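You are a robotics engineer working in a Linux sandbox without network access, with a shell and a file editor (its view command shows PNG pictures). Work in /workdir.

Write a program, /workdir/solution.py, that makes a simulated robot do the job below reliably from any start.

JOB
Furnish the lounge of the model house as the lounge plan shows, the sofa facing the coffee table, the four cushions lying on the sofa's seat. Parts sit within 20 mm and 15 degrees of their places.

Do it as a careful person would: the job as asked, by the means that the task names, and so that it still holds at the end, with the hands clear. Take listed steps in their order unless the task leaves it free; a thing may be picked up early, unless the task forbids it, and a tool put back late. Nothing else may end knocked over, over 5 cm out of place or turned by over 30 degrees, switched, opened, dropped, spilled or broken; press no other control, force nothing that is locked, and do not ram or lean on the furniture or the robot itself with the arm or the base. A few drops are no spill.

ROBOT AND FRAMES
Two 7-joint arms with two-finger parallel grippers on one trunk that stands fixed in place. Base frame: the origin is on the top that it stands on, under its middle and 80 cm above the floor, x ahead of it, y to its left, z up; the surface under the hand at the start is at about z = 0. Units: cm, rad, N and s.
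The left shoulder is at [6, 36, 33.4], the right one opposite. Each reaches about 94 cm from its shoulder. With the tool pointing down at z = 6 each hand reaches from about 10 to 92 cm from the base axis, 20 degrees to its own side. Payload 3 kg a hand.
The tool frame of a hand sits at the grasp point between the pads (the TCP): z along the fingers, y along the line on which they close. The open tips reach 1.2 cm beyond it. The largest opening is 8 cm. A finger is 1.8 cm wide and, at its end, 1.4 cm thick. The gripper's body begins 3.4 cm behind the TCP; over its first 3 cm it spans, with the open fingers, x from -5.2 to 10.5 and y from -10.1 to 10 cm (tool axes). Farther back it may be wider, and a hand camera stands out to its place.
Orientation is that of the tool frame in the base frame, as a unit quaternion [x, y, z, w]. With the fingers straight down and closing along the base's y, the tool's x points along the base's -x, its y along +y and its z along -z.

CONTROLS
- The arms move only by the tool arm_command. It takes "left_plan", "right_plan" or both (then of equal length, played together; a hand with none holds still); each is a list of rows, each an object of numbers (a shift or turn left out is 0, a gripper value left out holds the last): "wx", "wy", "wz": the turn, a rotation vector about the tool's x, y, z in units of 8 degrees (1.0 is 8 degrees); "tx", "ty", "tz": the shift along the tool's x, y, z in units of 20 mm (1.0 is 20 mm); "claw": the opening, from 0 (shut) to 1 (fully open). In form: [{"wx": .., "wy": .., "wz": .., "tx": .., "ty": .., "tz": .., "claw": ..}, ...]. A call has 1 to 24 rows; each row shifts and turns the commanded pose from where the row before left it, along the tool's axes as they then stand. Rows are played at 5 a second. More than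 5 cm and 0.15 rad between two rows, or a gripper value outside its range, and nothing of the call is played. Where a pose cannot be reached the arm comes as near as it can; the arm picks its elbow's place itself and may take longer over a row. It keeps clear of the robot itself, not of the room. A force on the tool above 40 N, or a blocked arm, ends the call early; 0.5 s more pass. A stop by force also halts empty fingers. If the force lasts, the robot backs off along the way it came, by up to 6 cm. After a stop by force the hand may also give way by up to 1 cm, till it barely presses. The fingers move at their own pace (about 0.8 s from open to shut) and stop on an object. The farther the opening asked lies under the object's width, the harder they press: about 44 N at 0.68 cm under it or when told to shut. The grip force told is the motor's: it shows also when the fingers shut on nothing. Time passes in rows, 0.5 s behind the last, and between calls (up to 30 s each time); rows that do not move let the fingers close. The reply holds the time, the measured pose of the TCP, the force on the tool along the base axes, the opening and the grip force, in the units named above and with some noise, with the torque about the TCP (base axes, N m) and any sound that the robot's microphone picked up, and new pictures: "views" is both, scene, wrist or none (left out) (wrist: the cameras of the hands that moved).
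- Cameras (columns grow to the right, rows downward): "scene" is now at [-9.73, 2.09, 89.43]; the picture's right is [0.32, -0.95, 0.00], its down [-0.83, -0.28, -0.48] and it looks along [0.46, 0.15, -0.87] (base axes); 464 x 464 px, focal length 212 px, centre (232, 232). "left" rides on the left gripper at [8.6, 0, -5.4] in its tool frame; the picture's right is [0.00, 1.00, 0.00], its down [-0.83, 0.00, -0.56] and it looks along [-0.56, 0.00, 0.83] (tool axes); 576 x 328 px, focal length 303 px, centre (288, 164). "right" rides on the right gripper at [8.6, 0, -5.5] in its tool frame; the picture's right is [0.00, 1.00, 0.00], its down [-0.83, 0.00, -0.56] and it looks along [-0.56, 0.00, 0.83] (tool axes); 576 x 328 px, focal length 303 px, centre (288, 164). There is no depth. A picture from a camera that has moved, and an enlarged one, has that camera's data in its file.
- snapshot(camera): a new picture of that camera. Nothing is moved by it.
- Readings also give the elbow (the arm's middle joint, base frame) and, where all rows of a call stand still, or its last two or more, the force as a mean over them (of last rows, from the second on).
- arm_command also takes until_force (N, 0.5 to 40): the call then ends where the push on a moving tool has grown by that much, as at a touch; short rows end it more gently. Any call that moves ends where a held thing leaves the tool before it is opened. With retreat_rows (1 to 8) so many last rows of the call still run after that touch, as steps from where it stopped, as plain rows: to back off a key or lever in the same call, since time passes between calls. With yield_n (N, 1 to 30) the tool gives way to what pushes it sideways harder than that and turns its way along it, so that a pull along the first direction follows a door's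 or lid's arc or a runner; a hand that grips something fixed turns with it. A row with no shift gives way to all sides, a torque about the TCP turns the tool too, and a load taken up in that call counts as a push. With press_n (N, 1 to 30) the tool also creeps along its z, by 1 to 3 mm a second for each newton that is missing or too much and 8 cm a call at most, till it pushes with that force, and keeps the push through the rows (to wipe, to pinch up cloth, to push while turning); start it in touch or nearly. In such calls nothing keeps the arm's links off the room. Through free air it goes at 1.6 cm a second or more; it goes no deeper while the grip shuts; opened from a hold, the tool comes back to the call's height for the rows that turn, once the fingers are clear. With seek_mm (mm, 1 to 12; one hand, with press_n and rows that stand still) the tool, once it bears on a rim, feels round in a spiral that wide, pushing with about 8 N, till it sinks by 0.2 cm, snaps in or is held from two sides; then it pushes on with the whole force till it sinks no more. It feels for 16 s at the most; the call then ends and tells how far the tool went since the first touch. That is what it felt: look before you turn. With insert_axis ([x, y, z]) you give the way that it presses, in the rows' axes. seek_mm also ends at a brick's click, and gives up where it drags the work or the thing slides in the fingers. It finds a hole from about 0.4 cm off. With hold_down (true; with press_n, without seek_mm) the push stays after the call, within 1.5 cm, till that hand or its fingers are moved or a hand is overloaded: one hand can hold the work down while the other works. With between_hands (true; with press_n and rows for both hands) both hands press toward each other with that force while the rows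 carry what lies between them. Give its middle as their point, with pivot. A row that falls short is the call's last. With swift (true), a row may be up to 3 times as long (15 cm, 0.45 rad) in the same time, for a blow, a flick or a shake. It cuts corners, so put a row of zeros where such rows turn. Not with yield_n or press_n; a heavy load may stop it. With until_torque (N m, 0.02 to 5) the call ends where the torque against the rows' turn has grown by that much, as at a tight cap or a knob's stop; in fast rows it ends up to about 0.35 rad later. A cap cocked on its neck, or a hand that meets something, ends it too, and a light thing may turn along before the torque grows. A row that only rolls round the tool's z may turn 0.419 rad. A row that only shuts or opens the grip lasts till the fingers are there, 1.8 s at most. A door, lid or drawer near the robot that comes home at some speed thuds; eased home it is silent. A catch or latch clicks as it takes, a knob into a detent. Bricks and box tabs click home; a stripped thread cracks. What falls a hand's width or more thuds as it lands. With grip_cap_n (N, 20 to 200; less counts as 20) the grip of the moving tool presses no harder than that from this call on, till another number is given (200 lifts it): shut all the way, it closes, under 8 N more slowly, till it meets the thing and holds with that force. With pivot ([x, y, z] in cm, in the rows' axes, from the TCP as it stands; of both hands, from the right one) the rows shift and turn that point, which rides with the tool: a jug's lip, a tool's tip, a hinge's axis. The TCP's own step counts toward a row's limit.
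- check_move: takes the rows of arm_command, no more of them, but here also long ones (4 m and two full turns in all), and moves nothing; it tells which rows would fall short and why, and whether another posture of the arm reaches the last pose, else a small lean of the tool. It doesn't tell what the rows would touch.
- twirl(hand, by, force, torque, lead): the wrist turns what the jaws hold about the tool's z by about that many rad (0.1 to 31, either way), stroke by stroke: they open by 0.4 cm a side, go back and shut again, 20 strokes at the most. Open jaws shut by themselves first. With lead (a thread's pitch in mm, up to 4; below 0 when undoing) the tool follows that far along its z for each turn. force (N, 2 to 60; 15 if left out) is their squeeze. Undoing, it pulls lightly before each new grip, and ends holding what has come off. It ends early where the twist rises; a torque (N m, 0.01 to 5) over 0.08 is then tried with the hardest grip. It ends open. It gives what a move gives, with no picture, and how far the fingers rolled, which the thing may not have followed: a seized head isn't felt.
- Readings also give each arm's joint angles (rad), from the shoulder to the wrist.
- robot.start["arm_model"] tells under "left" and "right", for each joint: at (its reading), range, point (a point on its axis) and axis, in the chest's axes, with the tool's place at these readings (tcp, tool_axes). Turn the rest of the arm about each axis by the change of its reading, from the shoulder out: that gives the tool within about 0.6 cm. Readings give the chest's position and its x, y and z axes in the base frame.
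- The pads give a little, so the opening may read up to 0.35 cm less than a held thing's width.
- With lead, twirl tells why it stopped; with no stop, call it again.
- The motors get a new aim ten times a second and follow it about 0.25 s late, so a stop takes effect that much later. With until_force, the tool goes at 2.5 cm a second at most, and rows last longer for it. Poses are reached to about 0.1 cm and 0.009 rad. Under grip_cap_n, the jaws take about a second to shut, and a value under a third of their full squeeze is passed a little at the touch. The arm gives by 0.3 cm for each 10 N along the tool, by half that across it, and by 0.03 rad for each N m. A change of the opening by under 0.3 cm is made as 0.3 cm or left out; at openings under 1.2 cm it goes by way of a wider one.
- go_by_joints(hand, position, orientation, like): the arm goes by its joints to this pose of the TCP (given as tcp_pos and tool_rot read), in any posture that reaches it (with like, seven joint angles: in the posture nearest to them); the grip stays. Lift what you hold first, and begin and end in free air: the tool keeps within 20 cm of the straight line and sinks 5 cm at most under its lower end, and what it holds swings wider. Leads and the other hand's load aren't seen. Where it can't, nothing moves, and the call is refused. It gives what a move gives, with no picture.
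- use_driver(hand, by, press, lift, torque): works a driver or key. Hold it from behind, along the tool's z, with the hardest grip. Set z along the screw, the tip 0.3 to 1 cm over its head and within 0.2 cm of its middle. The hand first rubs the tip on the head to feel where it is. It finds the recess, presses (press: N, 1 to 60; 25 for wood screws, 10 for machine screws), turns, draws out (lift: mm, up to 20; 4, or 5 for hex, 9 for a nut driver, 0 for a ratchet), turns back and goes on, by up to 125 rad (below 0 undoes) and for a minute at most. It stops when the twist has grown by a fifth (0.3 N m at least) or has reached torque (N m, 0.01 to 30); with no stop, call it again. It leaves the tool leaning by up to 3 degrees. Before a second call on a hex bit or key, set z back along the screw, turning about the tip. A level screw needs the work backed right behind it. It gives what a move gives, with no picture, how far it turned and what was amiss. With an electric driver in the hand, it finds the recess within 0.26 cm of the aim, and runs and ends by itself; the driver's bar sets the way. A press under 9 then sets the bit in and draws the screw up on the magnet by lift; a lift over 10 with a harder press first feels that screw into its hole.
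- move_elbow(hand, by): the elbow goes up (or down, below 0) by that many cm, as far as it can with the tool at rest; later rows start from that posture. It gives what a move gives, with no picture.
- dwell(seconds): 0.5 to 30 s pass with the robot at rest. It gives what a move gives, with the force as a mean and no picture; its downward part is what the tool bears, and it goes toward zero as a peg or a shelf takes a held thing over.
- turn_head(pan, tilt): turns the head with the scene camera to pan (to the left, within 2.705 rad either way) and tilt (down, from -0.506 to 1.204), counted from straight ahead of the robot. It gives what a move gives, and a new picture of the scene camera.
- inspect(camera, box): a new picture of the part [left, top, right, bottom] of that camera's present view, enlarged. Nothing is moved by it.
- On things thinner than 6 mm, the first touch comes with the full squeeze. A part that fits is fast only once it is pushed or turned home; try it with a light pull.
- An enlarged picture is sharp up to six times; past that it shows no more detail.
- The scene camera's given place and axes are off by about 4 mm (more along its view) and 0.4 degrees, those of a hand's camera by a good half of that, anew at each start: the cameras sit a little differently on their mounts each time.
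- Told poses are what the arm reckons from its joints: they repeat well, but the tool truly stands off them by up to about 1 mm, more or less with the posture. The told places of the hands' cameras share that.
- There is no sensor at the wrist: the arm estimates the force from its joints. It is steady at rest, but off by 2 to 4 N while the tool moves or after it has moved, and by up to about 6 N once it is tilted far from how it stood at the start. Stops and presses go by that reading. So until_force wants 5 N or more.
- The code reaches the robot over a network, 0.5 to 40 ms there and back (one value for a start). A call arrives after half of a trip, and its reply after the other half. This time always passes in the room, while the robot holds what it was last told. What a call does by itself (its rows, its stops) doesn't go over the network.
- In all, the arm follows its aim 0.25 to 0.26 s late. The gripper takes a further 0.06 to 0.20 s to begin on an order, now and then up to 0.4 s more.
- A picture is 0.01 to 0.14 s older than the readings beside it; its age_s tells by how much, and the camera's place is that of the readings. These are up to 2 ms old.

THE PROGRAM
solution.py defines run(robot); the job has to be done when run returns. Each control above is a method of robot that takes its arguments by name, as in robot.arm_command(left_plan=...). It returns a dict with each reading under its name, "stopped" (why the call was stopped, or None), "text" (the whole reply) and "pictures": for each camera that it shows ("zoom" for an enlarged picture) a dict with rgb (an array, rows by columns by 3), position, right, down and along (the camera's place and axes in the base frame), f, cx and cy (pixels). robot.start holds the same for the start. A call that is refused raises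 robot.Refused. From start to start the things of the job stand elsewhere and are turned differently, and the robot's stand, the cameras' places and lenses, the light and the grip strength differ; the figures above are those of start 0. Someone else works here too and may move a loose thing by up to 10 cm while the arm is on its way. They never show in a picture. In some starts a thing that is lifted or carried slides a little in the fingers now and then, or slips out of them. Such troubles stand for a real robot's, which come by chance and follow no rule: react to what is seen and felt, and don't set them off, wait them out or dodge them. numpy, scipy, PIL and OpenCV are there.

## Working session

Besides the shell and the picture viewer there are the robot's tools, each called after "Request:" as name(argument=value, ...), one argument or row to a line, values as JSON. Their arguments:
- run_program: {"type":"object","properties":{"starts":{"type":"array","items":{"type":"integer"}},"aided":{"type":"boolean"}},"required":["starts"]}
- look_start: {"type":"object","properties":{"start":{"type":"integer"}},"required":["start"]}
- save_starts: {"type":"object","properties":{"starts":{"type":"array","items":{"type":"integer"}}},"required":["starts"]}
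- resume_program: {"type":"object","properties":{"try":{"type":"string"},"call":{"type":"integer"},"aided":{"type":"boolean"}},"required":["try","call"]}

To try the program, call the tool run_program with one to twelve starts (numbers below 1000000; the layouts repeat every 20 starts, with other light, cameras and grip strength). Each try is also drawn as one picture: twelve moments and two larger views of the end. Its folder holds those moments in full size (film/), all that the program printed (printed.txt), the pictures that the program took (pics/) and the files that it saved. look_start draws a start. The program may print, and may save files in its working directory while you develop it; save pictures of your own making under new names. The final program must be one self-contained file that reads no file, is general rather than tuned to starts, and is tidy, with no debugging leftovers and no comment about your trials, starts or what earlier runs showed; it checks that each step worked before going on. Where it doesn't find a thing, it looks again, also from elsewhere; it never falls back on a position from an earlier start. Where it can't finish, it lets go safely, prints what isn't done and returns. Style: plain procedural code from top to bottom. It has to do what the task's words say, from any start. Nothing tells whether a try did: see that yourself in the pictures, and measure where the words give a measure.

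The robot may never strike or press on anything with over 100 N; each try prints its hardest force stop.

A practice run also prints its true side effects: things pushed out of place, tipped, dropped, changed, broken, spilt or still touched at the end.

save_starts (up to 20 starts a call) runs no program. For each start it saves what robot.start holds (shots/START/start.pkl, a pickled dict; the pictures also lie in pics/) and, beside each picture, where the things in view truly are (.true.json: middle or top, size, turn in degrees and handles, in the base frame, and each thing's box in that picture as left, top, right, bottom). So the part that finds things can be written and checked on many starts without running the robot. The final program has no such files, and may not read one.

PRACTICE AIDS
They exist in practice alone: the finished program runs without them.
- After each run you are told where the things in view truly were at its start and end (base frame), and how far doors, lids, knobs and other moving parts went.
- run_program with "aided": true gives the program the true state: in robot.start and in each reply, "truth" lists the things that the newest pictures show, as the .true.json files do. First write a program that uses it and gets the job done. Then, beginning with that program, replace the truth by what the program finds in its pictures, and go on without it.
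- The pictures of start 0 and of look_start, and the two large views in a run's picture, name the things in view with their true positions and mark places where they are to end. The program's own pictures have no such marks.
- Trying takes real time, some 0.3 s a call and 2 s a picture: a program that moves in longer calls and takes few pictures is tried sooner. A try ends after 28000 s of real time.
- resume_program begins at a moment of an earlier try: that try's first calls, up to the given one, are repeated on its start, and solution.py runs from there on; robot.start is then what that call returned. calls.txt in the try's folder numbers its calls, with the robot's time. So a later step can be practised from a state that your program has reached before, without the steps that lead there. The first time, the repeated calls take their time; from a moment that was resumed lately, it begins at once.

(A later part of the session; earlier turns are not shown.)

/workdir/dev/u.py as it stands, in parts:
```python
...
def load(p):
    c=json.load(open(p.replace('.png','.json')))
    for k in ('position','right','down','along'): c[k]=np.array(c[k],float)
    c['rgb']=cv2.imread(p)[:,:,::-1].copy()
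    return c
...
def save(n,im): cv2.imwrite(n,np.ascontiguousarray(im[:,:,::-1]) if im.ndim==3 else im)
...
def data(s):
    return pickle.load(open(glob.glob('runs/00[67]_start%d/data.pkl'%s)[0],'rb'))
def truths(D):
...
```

View /workdir/v/a.png

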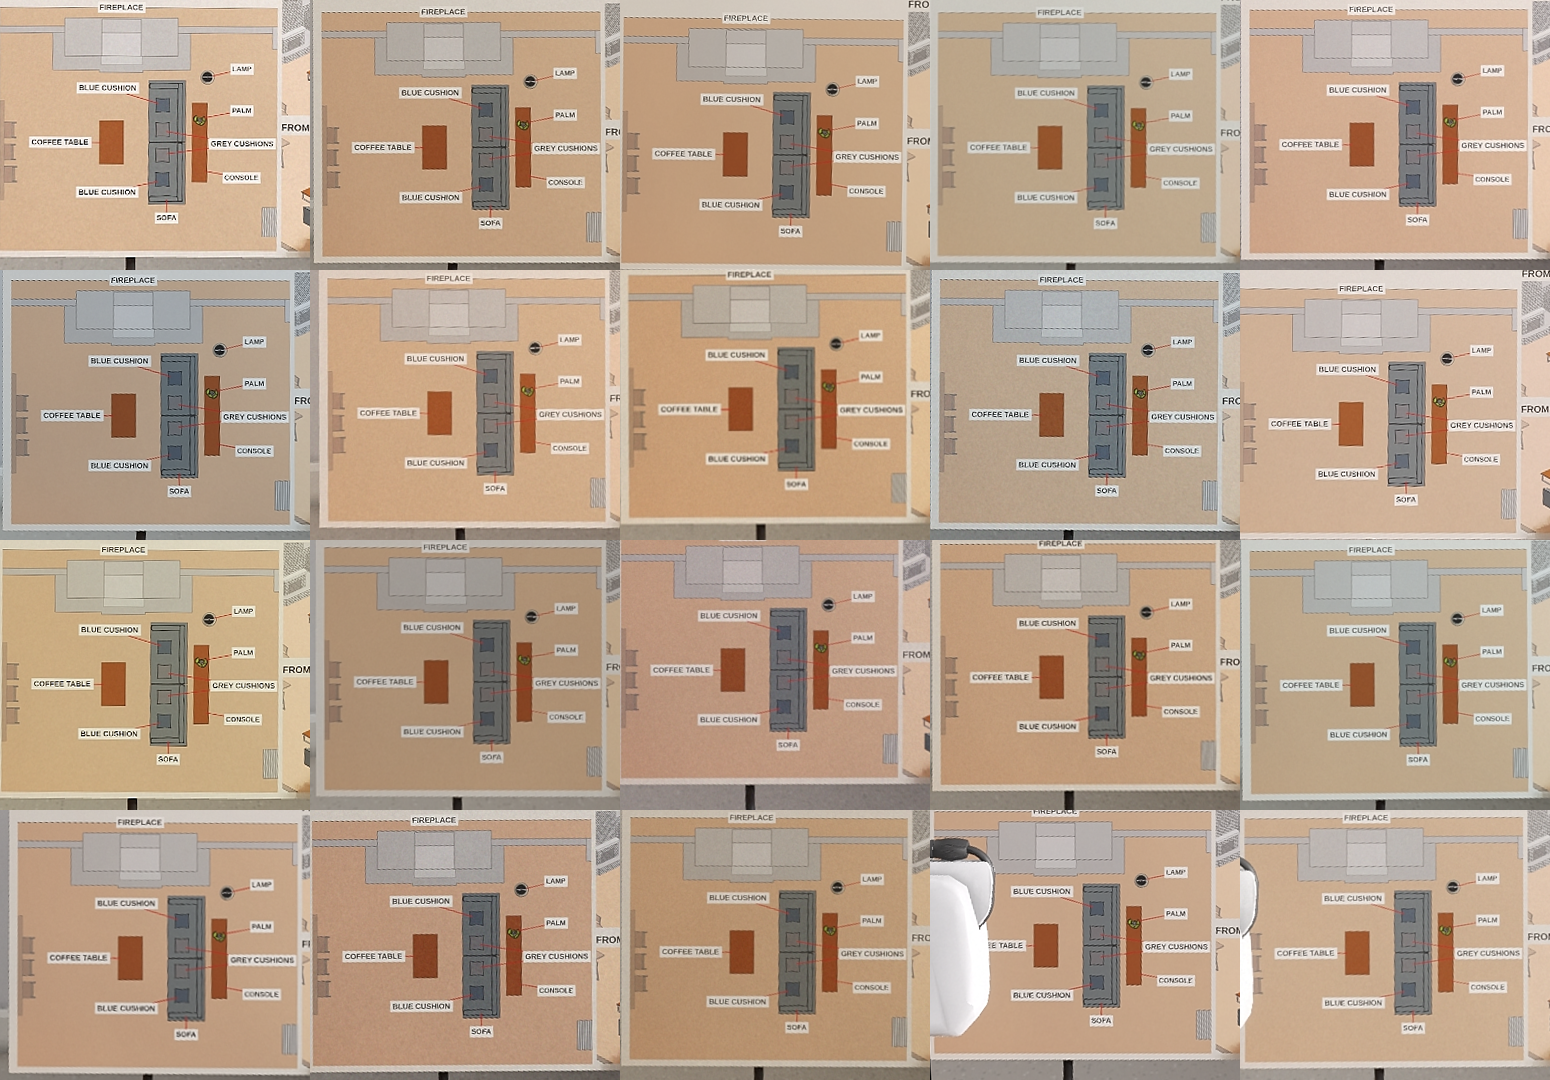

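View /workdir/v/b.png

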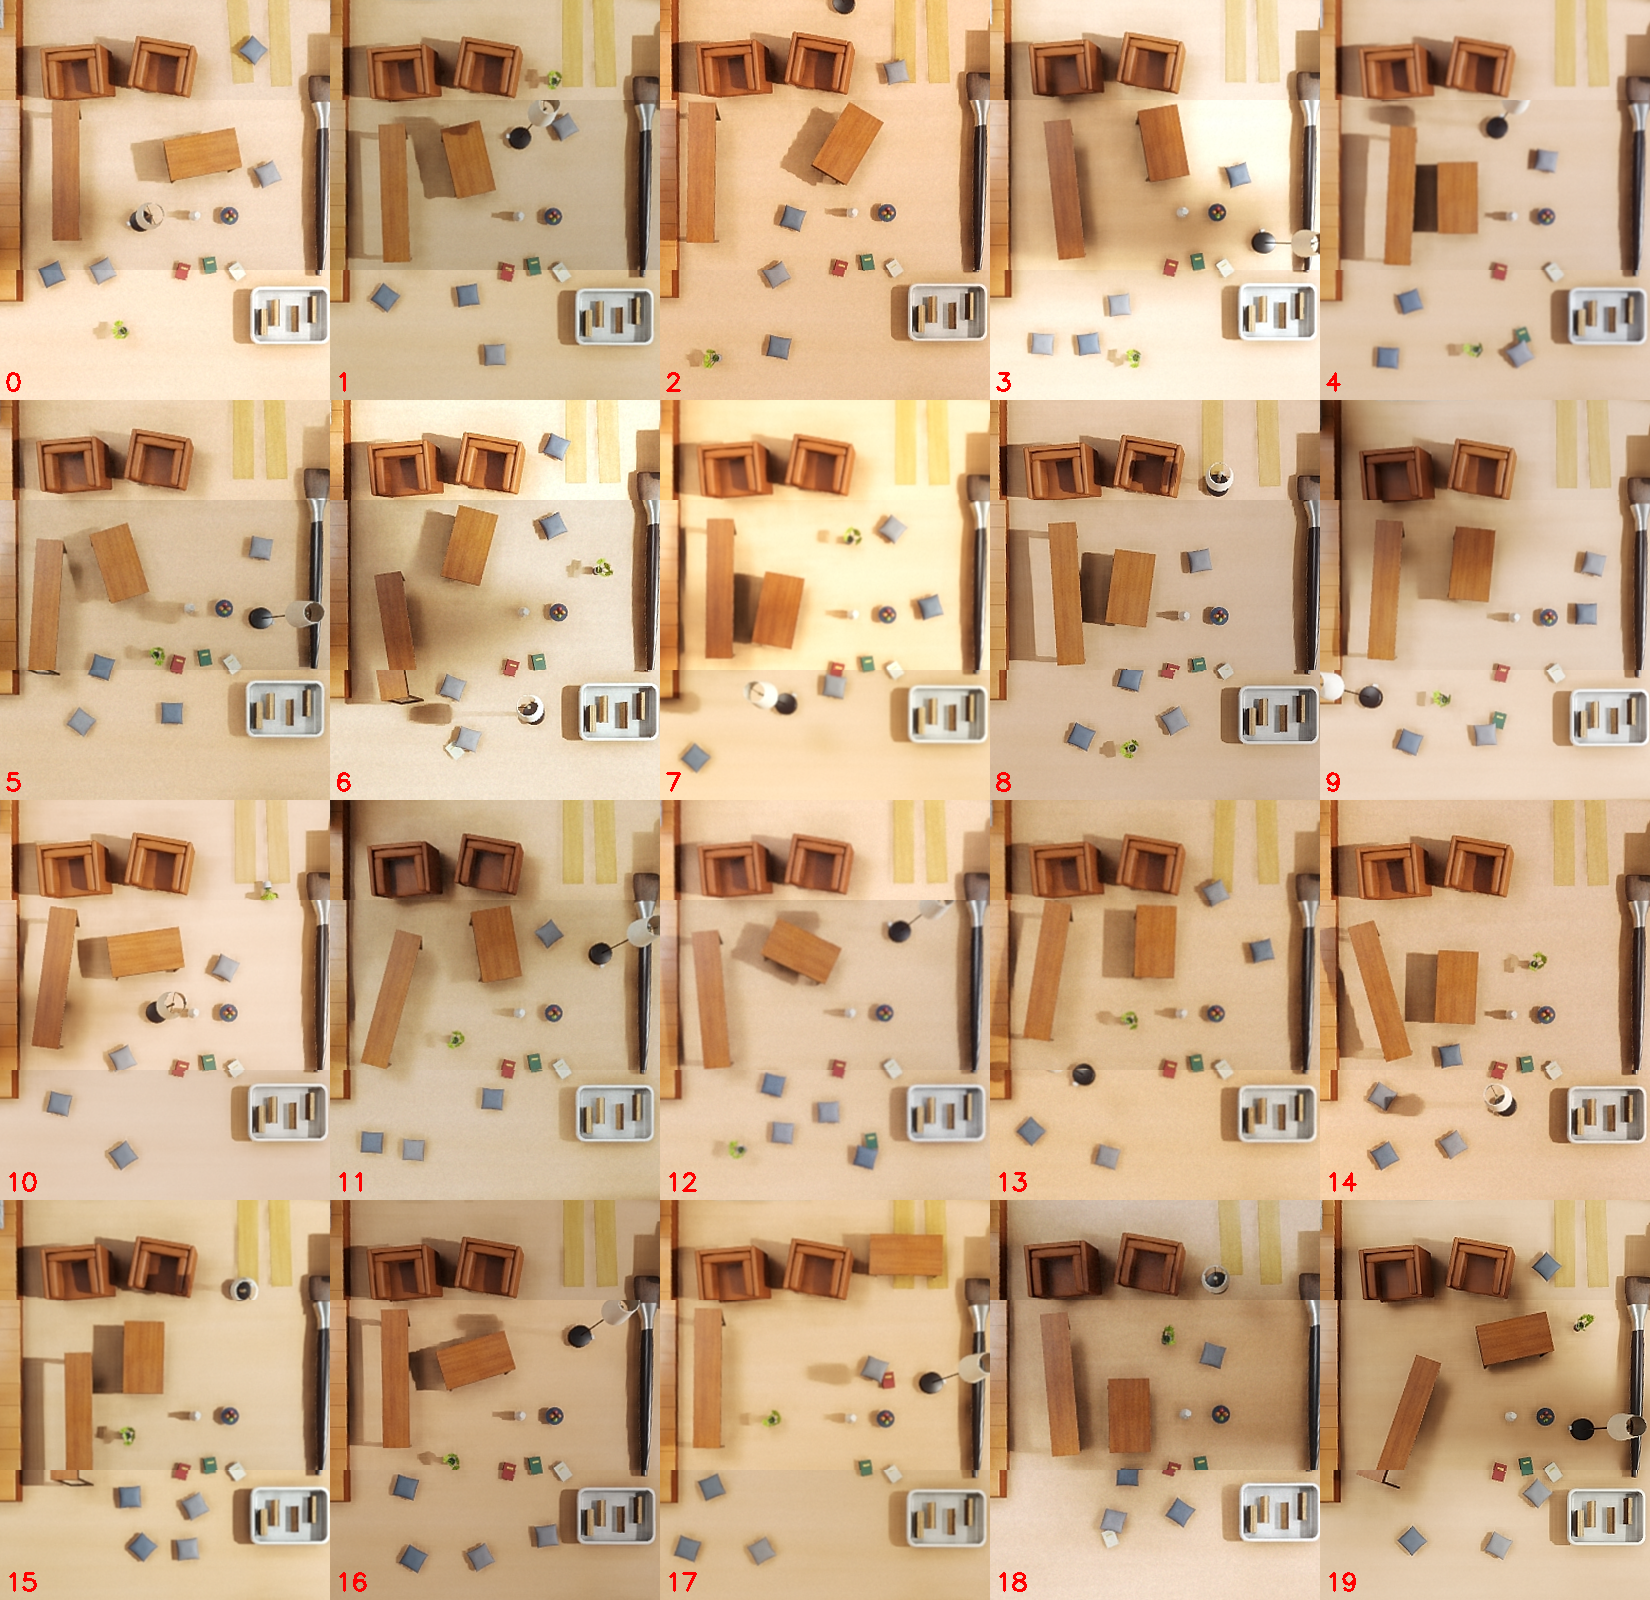

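```bash
cd /workdir
cat > dev/lib1.py <<'E'
import numpy as np, cv2, pickle
from scipy.spatial.transform import Rotation as Rot
CAM=np.array([8.6,0,-5.45]); ALONG=np.array([-0.561,0,0.828])
class S: pass
st=S(); D={}
def pose(h): return np.array(st.r[h+'_tcp_pos'],float), Rot.from_quat(st.r[h+'_tool_rot'])
def down(yaw=0.0,pitch=0.0):
    return Rot.from_euler('z',yaw,degrees=True)*Rot.from_euler('y',pitch,degrees=True)*Rot.from_quat([0,1,0,0])
def go(h,q,Q,step=4.0,claw=None,quiet=True,**kw):
    q=np.array(q,float)
    while True:
        p,R=pose(h)
        rv=(R.inv()*Q).as_rotvec()
        n=int(max(1,np.ceil(np.linalg.norm(q-p)/step),np.ceil(np.linalg.norm(rv)/0.12)))
        rows=[]
        for i in range(min(n,24)):
            t=(R*Rot.from_rotvec(rv*i/n)).inv().apply((q-p)/n)/2.0; w=np.degrees(rv/n)/8
            rows.append({k:float(v) for k,v in zip('tx ty tz wx wy wz'.split(),[*t,*w])})
            if claw is not None: rows[-1]['claw']=claw/8
        st.r=st.robot.arm_command(**{h+'_plan':rows},**kw)
        if n<=24 or st.r['stopped']: break
    p,R=pose(h)
    if st.r['stopped'] or not quiet or np.linalg.norm(p-q)>0.3:
        print(' ',h,'err',np.round(p-q,2),np.round((R.inv()*Q).magnitude(),3),'w',st.r[h+'_gripper_width'],'F',st.r[h+'_contact_force'],st.r['stopped'])
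def grip(h,w,cap=None,n=1):
    st.r=st.robot.arm_command(**{h+'_plan':[{'claw':w/8}]*n},**({'grip_cap_n':cap} if cap else {}))
    print('  grip',w,'->',st.r[h+'_gripper_width'],st.r[h+'_grasp_force'],st.r['stopped'])
def proj(c,P):
    d=np.asarray(P,float)-c['position']; z=d@c['along']
    return np.stack([c['cx']+c['f']*(d@c['right'])/z,c['cy']+c['f']*(d@c['down'])/z],-1)
def shot(n,h,P=None,k=2,name=None):
    if P is None: r=st.robot.snapshot(camera=h); c=r['pictures'][h]
    else:
        p,R=pose(h); c=dict(position=p+R.apply(CAM),along=R.apply(ALONG),right=R.apply([0,1,0]),down=R.apply([-.828,0,-.561]),f=302.8,cx=288,cy=164)
        s=np.array([288,164])/k; m=np.clip(proj(c,P),s,[576,328]-s)
        r=st.robot.inspect(camera=h,box=[int(v) for v in (*(m-s),*(m+s))]); c=r['pictures']['zoom']
    D[n]=(c,r.get('truth'),{k:v for k,v in st.r.items() if k not in('pictures','truth','text')})
    pickle.dump(D,open('data.pkl','wb'))
    if name:
        for t in r.get('truth') or []:
            if name in t['name'] and (P is None or np.linalg.norm(np.subtract(t['centre'],P))<7): print('  ',n,t['name'][10:],t['centre'],t['yaw'],t['tilt'])
    return r
E
cat dev/lib1.py > solution.py; cat >> solution.py <<'E'
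def run(robot):
    st.r=robot.start; st.robot=robot
    H=np.array([45,26,0]); h='right'
    go('left',[52,10,48],down()); go('left',[30,62,48],down(30))
    def job(n,name,a,ya,b,yb,wopen,wrel,cap,carry):
        print(n)
        a=np.array(a,float); b=np.array(b,float)
        p,R=pose(h); go(h,[p[0],p[1],max(p[2],15)],R)
        go(h,[a[0],a[1],15],down(ya),claw=wopen); go(h,a+[0,0,6],down(ya)); shot(n+'_pre',h,a,2,name)
        go(h,a,down(ya),step=1,until_force=8,quiet=False)
        grip(h,0,cap); shot(n+'_grip',h)
        go(h,[a[0],a[1],carry],down(ya),step=2); shot(n+'_held',h,None,1,name); print('  w',st.r[h+'_gripper_width'],st.r[h+'_contact_force'])
        go(h,[b[0],b[1],carry],down(yb),step=2.5); go(h,b+[0,0,1.5],down(yb),step=2)
        shot(n+'_over',h,None,1,name)
        go(h,b-[0,0,0.0],down(yb),step=0.2,until_force=6,quiet=False)
        grip(h,wrel)
        go(h,b+[0,0,7],down(yb),step=1.5); shot(n+'_post',h,b,2,name)
    job('lamp','floor lamp',[41.4,-27.3,7.2],0,H+[9.25,-16.8,8.45],0,4,4,20,17)
    job('sofa','sofa',[30,28,3.0],90,H+[-1,-10.5,3.05],0,8,7.5,40,9)
    job('coffee','coffee',[38.8,-21.9,2.0],13,H+[-1,-1.8,3.25],0,5.5,4.6,30,13)
    job('console','console',[37.3,-14.93,3.6],2,H+[1,-16.5,4.85],0,4,3,30,15)
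    job('palm','palm',[47,-30.6,1.35],60,H+[2.5,-16.5,6.3],0,3,3,20,14)
    job('c1','cushion',[25.7,-22,1.35],8,H+[4.8,-9.2,4.6],0,4,2.6,20,12)
    job('c2','cushion',[42.5,-31.7,1.35],31,H+[1,-9.2,4.6],0,4,2.6,20,12)
    job('c3','cushion',[19.8,-24.7,1.35],2,H+[-3,-9.2,4.6],0,4,2.6,20,12)
    job('c4','cushion',[25.5,-13.8,1.35],53,H+[-6.8,-9.2,4.6],0,4,2.6,20,12)
    go(h,H+[-2,-11,20],down(0,0)); go(h,H+[-2,-11,22],down(0,20),claw=8); shot('end',h,None,1,'miniature')
E
sed -i 's/\[19.8,-24.7,1.35\],2,/[19.8,-24.7,1.35],2,/; /c3/d' solution.py
```

```text
(no output)
```

Request:
run_program(
  starts=[1],
  aided=true,
)

```text
start 1: the program ran to its end; ended at 179 s after 133 calls; force stops 0; side effects: none; picture: runs/008_start1/film.png
truly, at the start (base frame, cm): miniature grey sofa middle [30.0, 28.0, 3.2], turned 0.0 degrees; miniature console table middle [35.3, -15.0, 1.9], turned -88.0 degrees; miniature potted palm middle [47.0, -30.6, 1.1], turned 5.0 degrees; miniature floor lamp middle [41.4, -27.3, 4.2], turned -176.0 degrees; miniature coffee table middle [38.8, -21.9, 1.1], turned -77.0 degrees; miniature box tree middle [59.7, 16.3, 12.8], turned -90.0 degrees; miniature log middle [58.9, 17.8, 4.7], turned -90.0 degrees; miniature log middle [58.7, 17.0, 4.4], turned -90.0 degrees; model house middle [45.0, 26.0, 20.6], turned -90.0 degrees; miniature log middle [59.0, 18.5, 4.4], turned -90.0 degrees; miniature log middle [59.0, 16.5, 3.4], turned -90.0 degrees; miniature log middle [58.7, 18.4, 3.5], turned -90.0 degrees; miniature log middle [58.9, 19.0, 3.4], turned -90.0 degrees; resin armchair print middle [48.5, -46.1, 2.2], turned 0.0 degrees; keep box lid middle [65.6, -35.0, 5.9], turned to -0.0 degrees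 (shut 0.0, open 105.0); curing box door middle [51.0, -69.6, 15.2], turned to 0.0 degrees (shut 0.0, open 115.0)
truly, at the end (base frame, cm): miniature grey sofa middle [43.9, 15.4, 3.2], turned -89.0 degrees; miniature cushion middle [38.1, 16.5, 3.7], turned 91.0 degrees; miniature cushion middle [46.0, 16.7, 3.7], turned -89.0 degrees; miniature console table middle [44.0, 9.6, 3.1], turned -90.0 degrees; miniature potted palm middle [47.7, 9.6, 1.9], turned -46.0 degrees; miniature floor lamp middle [54.2, 9.3, 5.4], turned -166.0 degrees; miniature coffee table middle [44.0, 24.3, 2.3], turned -90.0 degrees; miniature box tree middle [59.7, 16.3, 12.8], turned -90.0 degrees; model house middle [45.0, 26.0, 20.6], turned -90.0 degrees; miniature log middle [58.9, 17.8, 4.7], turned -90.0 degrees; miniature log middle [58.7, 17.0, 4.4], turned -90.0 degrees; miniature log middle [59.0, 18.5, 4.4], turned -90.0 degrees; miniature log middle [58.9, 17.0, 3.6], turned -90.0 degrees; miniature log middle [58.7, 18.4, 3.5], turned -90.0 degrees; miniature log middle [58.7, 17.7, 3.4], turned -90.0 degrees; miniature log middle [59.0, 16.5, 3.4], turned -90.0 degrees
truly, parts that move: keep box lid turns from 0 (shut) to 105 (open) degrees: -0 at the start, -0 to -0 on the way, -0 at the end; curing box door turns from 0 (shut) to 115 (open) degrees: 0 at the start, 0 to 0 on the way, 0 at the end; miniature lamp switch slides from 0 (shut) to 4 (open) mm: 0 at the start, 0 to 0 on the way, 0 at the end
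tted palm [47.4, 9.4, 6.0] -55.0 0
c1
  right err [ 1.06  1.38 -0.01] 0.01 w 3.96 F [-0.1, 0.2, 0.4] None
  right err [1.06 1.41 6.75] 0.006 w 3.96 F [-0.1, -0.2, 1.3] None
   c1_pre cushion [25.7, -22.0, 0.4] 98.0 0
  right err [ 1.08  1.36 11.81] 0.006 w 3.96 F [0.3, -0.5, 1.7] None
  grip 0 -> 0.0 40.9 None
  right err [1.08 1.34 1.03] 0.011 w 0.0 F [0.1, -0.9, 1.1] None
   c1_held cushion [25.5, -13.8, 0.4] 143.0 0
   c1_held cushion [42.5, -31.7, 0.4] -59.0 0
   c1_held cushion [19.8, -24.7, 0.4] -88.0 0
   c1_held cushion [25.7, -22.0, 0.4] 98.0 0
  w 0.0 [0.1, -0.9, 1.1]
  right err [-19.6  -31.91   0.9 ] 0.117 w 0.0 F [-1.0, -1.3, 1.0] None
   c1_over cushion [25.5, -13.8, 0.4] 143.0 0
   c1_over cushion [25.7, -22.0, 0.4] 98.0 0
  right err [-0.02  0.02  0.1 ] 0.008 w 0.0 F [0.9, 0.3, 1.7] None
  grip 2.6 -> 2.6 0.1 None
c2
   c2_pre cushion [42.5, -31.7, 0.4] -59.0 0
  right err [-0.07 -0.01  0.07] 0.008 w 4.0 F [0.9, -1.4, 1.0] None
  grip 0 -> 1.94 16.0 None
   c2_held cushion [42.5, -31.7, 10.7] -59.0 0
  w 1.94 [0.6, -1.1, 0.7]
   c2_over cushion [46.1, 16.9, 4.9] -90.0 0
  right err [-0.02  0.02  0.32] 0.003 w 1.94 F [0.4, -0.2, 0.8] stopped in row 8 (right hand): the force on the tool changed by as much as was asked; the commanded pose now lies on the row's line, as far along as the tool got
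  grip 2.6 -> 2.64 0.1 None
   c2_post cushion [46.0, 16.8, 3.7] -90.0 0
c4
   c4_pre cushion [25.5, -13.8, 0.4] 143.0 0
  right err [ 0.02 -0.03  0.02] 0.005 w 4.04 F [0.2, -0.8, 2.6] None
  grip 0 -> 1.94 15.3 None
   c4_held cushion [25.4, -13.9, 11.0] 143.0 0
   c4_held cushion [25.7, -22.0, 0.4] 98.0 0
  w 1.94 [1.9, -0.6, 0.1]
   c4_over cushion [38.2, 16.8, 5.2] 90.0 0
   c4_over cushion [46.0, 16.8, 3.7] -90.0 0
  right err [-0.02 -0.04  0.01] 0.002 w 1.94 F [0.6, 0.3, 0.9] None
  grip 2.6 -> 2.64 0.0 None
   c4_post cushion [38.1, 16.5, 3.7] 91.0 0
   end grey sofa [43.9, 15.4, 3.2] -89.0 0
   end cushion [38.1, 16.5, 3.7] 91.0 0
   end cushion [46.0, 16.7, 3.7] -89.0 0
   end console table [44.0, 9.6, 3.1] -90.0 0
   end potted palm [47.7, 9.6, 1.9] -46.0 77
   end floor lamp [54.2, 9.3, 5.4] -166.0 0
   end coffee table [44.0, 24.3, 2.3] -90.0 0
   end box tree [59.7, 16.3, 12.8] -90.0 0
   end log [58.9, 17.8, 4.7] -90.0 0
   end log [58.7, 17.0, 4.4] -90.0 0
   end log [59.0, 18.5, 4.4] -90.0 0
   end log [58.9, 17.0, 3.6] -90.0 0
   end log [58.7, 18.4, 3.5] -90.0 0
   end log [58.7, 17.7, 3.4] -90.0 0
   end log [59.0, 16.5, 3.4] -90.0 0
```

```bash
cd /workdir; head -62 runs/008_start1/printed.txt | cut -c1-150; cat > dev/mont.py <<'E'
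import sys; sys.path.insert(0,'dev')
from u import *
D=pickle.load(open(sys.argv[1]+'/data.pkl','rb')); sc=float(sys.argv[2]); cols=int(sys.argv[3]); ims=[]
for n in sys.argv[4:]:
    im=cv2.resize(D[n][0]['rgb'][::-1,::-1],None,fx=sc,fy=sc,interpolation=cv2.INTER_AREA if sc<1 else cv2.INTER_CUBIC); cv2.putText(im,n,(3,14),0,0.5,(255,0,0),1); ims.append(im)
while len(ims)%cols: ims.append(ims[0]*0)
save('v/a.png',np.vstack([np.hstack(ims[i:i+cols]) for i in range(0,len(ims),cols)]))
E
python3 dev/mont.py runs/008_start1 0.9 3 lamp_pre lamp_held lamp_post sofa_held coffee_post console_post palm_pre palm_held palm_post c4_held c4_post end
```

```text
lamp
   lamp_pre floor lamp [41.4, -27.3, 4.2] -176.0 0
  right err [ 0.   -0.03  0.06] 0.0 w 4.0 F [-1.4, -0.1, 1.7] None
  grip 0 -> 2.13 15.5 None
   lamp_held floor lamp [41.4, -27.3, 13.9] -176.0 0
  w 2.13 [-0.4, -0.1, 0.5]
   lamp_over floor lamp [54.3, 9.3, 6.8] -166.0 0
  right err [0.02 0.06 0.04] 0.002 w 2.07 F [-2.0, -0.6, 1.2] None
  grip 4 -> 3.97 0.1 None
   lamp_post floor lamp [54.2, 9.3, 5.4] -166.0 0
sofa
   sofa_pre grey sofa [30.0, 28.0, 3.2] 0.0 0
  right err [-0.01 -0.07 -0.02] 0.008 w 7.97 F [-0.9, -1.3, 2.1] None
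  grip 0 -> 5.82 36.9 None
   sofa_held grey sofa [29.9, 28.0, 9.2] 0.0 0
  w 5.82 [0.8, 0.1, 0.6]
   sofa_over grey sofa [44.1, 15.5, 4.7] -90.0 1
  right err [-0.12 -0.01  0.04] 0.004 w 5.82 F [1.3, -1.6, 0.1] None
  grip 7.5 -> 7.52 0.0 None
   sofa_post grey sofa [44.0, 15.5, 3.2] -91.0 0
coffee
   coffee_pre coffee table [38.8, -21.9, 1.1] -77.0 0
  right err [ 0.    0.07 -0.04] 0.005 w 5.52 F [-0.2, -0.9, 2.5] None
  grip 0 -> 3.74 25.7 None
   coffee_held coffee table [38.7, -21.9, 12.1] -77.0 0
  w 3.74 [0.3, -0.8, 0.8]
   coffee_over coffee table [43.8, 24.2, 3.9] -90.0 0
  right err [ 0.09  0.05 -0.04] 0.004 w 3.74 F [-0.9, -0.2, 1.1] None
  grip 4.6 -> 4.64 0.1 None
   coffee_post coffee table [44.0, 24.3, 2.3] -90.0 0
console
   console_pre console table [35.3, -15.0, 1.9] -88.0 0
  right err [ 0.01 -0.06 -0.12] 0.002 w 4.01 F [-0.3, -2.2, 2.6] None
  grip 0 -> 2.33 25.5 None
   console_held console table [35.4, -15.0, 13.4] -88.0 0
  w 2.32 [0.0, -0.2, 0.2]
   console_over console table [44.0, 9.5, 4.8] -90.0 0
  right err [-0.01  0.06 -0.02] 0.003 w 2.32 F [0.9, -0.9, 1.8] None
  grip 3 -> 3.02 0.1 None
   console_post console table [44.0, 9.6, 3.1] -90.0 0
palm
   palm_pre potted palm [47.0, -30.6, 1.1] 5.0 0
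  right err [0.01 0.1  0.05] 0.004 w 3.02 F [-0.5, -0.6, 3.3] None
  grip 0 -> 1.96 16.3 None
   palm_held potted palm [47.0, -30.6, 13.6] 5.0 1
  w 1.96 [0.5, -1.8, 0.5]
   palm_over potted palm [47.4, 9.4, 7.5] -55.0 1
  right err [-0.02  0.05  0.02] 0.008 w 1.96 F [0.1, -0.1, 1.9] None
  grip 3 -> 2.96 0.0 None
   palm_post potted palm [47.4, 9.4, 6.0] -55.0 0
c1
  right err [ 1.06  1.38 -0.01] 0.01 w 3.96 F [-0.1, 0.2, 0.4] None
  right err [1.06 1.41 6.75] 0.006 w 3.96 F [-0.1, -0.2, 1.3] None
   c1_pre cushion [25.7, -22.0, 0.4] 98.0 0
  right err [ 1.08  1.36 11.81] 0.006 w 3.96 F [0.3, -0.5, 1.7] None
  grip 0 -> 0.0 40.9 None
  right err [1.08 1.34 1.03] 0.011 w 0.0 F [0.1, -0.9, 1.1] None
   c1_held cushion [25.5, -13.8, 0.4] 143.0 0
   c1_held cushion [42.5, -31.7, 0.4] -59.0 0
   c1_held cushion [19.8, -24.7, 0.4] -88.0 0
   c1_held cushion [25.7, -22.0, 0.4] 98.0 0
  w 0.0 [0.1, -0.9, 1.1]
```

View /workdir/v/a.png

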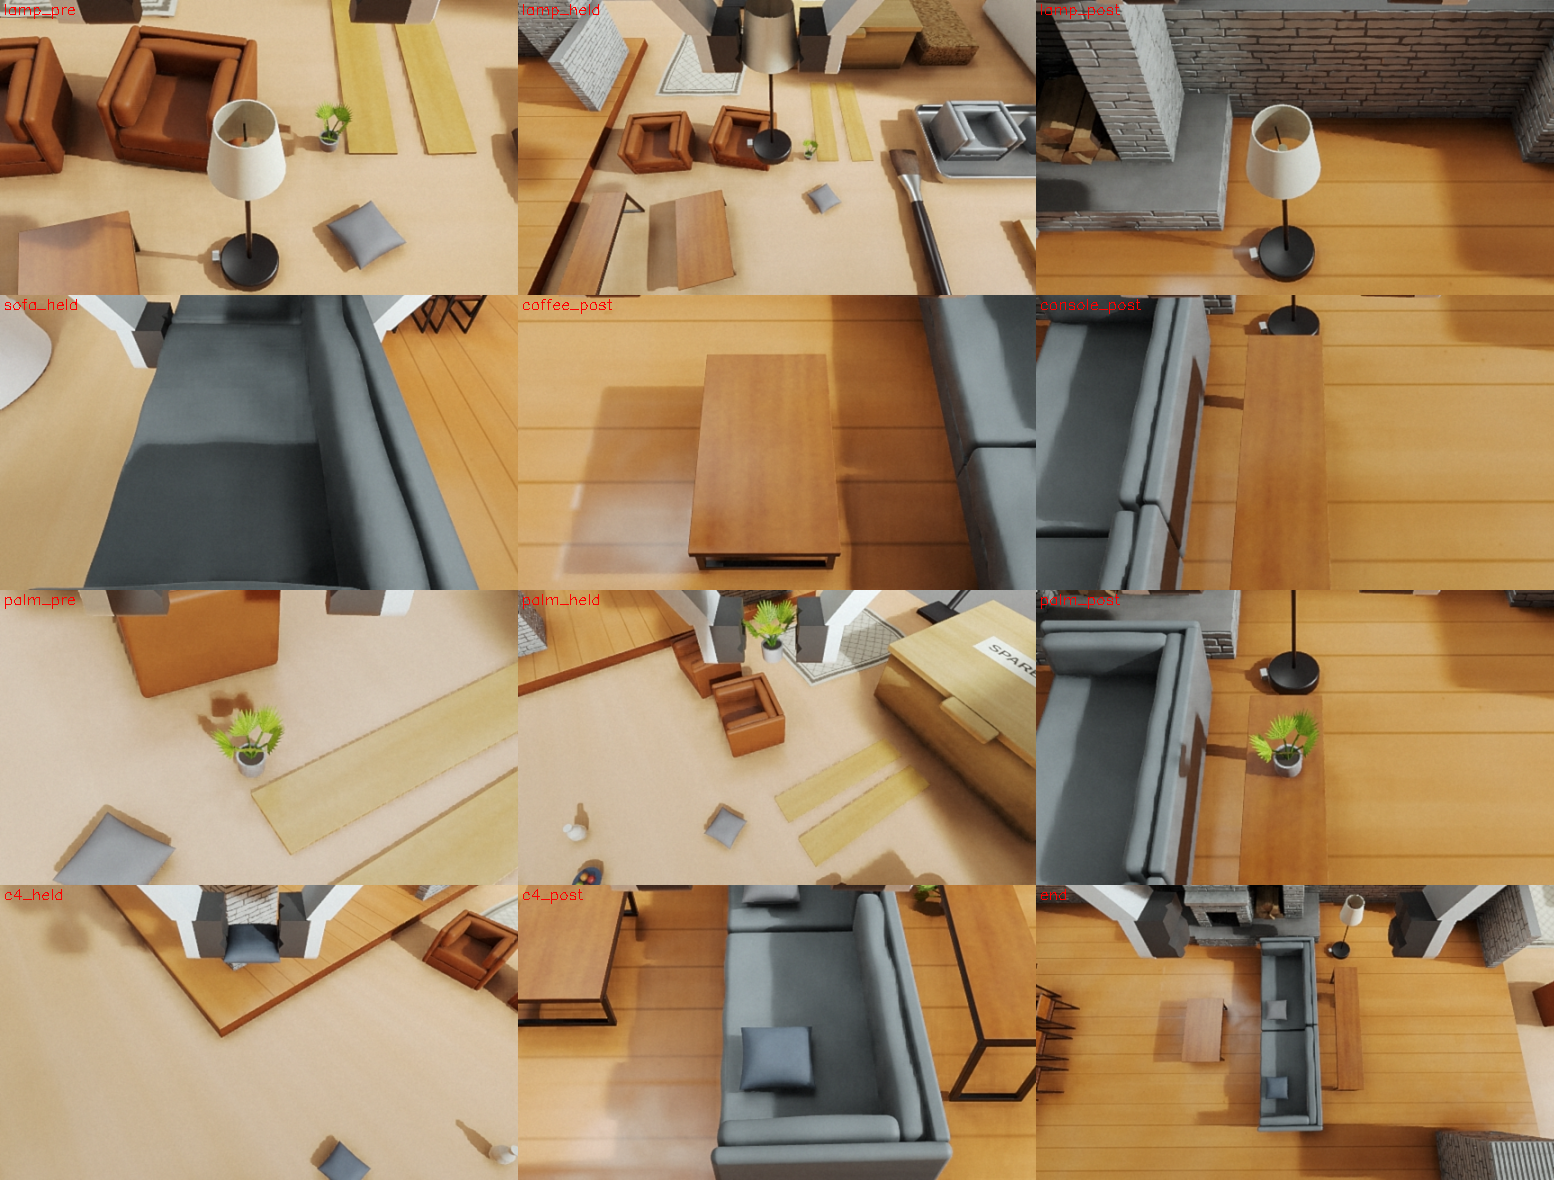

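```bash
cd /workdir
python3 - <<'E'
import pickle
D=pickle.load(open('runs/008_start1/data.pkl','rb'))
for k,v in D.items():
    if k[:2] in('pa','c1','c2','c4'):
        print(k,v[2]['right_tcp_pos'],v[2]['right_joint angles'],[(t['centre'],t['tilt']) for t in v[1] if 'palm' in t['name']])
E
python3 dev/mont.py runs/008_start1 0.9 3 c1_post c2_over c2_post
```

```text
palm_pre [47.01, -30.66, 7.36] [-0.363, 0.22, 0.426, 2.662, -0.333, 0.297, -0.674] [([47.0, -30.6, 1.1], 0)]
palm_grip [46.97, -30.48, 1.41] [-0.183, 0.421, 0.199, 2.599, -0.553, 0.15, -0.499] [([47.0, -30.6, 1.1], 1)]
palm_held [47.04, -30.52, 13.93] [-0.447, -0.014, 0.583, 2.681, 0.007, 0.48, -0.92] [([47.0, -30.6, 13.6], 1)]
palm_over [47.5, 9.44, 7.84] [0.363, 0.646, 0.476, 1.943, -0.464, 0.665, 1.133] [([47.4, 9.4, 7.5], 1)]
palm_post [47.47, 9.49, 13.27] [0.326, 0.538, 0.529, 1.957, -0.389, 0.749, 1.086] [([47.4, 9.4, 6.0], 0)]
c1_pre [26.76, -20.59, 14.1] [-0.346, -1.723, 1.545, 3.03, 1.555, 1.721, -0.375] [([47.4, 9.4, 6.0], 0)]
c1_grip [26.78, -20.64, 13.14] [-0.34, -1.653, 1.573, 3.033, 1.574, 1.649, -0.372] []
c1_held [26.78, -20.66, 13.03] [-0.353, -1.648, 1.573, 3.028, 1.571, 1.655, -0.379] []
c1_over [49.84, 16.78, 6.14] [0.466, 0.86, 0.482, 1.609, -0.51, 0.801, 1.169] [([47.7, 9.6, 1.9], 77)]
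c1_post [49.86, 16.72, 11.51] [0.443, 0.759, 0.513, 1.637, -0.457, 0.866, 1.141] [([47.7, 9.6, 1.9], 77)]
c2_pre [42.53, -31.66, 7.31] [-0.349, 0.129, 0.408, 2.805, -0.248, 0.229, -0.241] [([47.7, 9.6, 1.9], 77)]
c2_grip [42.44, -31.72, 1.41] [-0.145, 0.365, 0.117, 2.73, -0.606, 0.063, 0.023] []
c2_held [42.45, -31.71, 11.97] [-0.468, -0.075, 0.613, 2.833, 0.12, 0.37, -0.506] []
c2_over [46.08, 16.88, 6.19] [0.466, 0.808, 0.506, 1.723, -0.541, 0.749, 1.243] [([47.7, 9.6, 1.9], 77)]
c2_post [45.99, 16.71, 11.6] [0.436, 0.702, 0.548, 1.751, -0.475, 0.824, 1.206] [([47.7, 9.6, 1.9], 77)]
c4_pre [25.48, -13.85, 7.36] [-0.023, -0.026, 0.92, 3.028, 0.145, 0.134, -0.176] [([47.7, 9.6, 1.9], 77)]
c4_grip [25.53, -13.79, 1.36] [0.442, 0.344, 0.103, 2.794, -1.414, 0.037, 1.033] []
c4_held [25.45, -13.82, 11.95] [0.103, -0.365, 0.981, 3.009, 0.745, 0.45, -0.567] []
c4_over [38.26, 16.79, 6.14] [-1.375, -0.843, 2.354, 1.883, 0.845, 0.787, 0.51] [([47.7, 9.6, 1.9], 77)]
c4_post [38.07, 16.82, 11.59] [-1.314, -0.738, 2.278, 1.916, 0.747, 0.84, 0.569] [([47.7, 9.6, 1.9], 77)]
```

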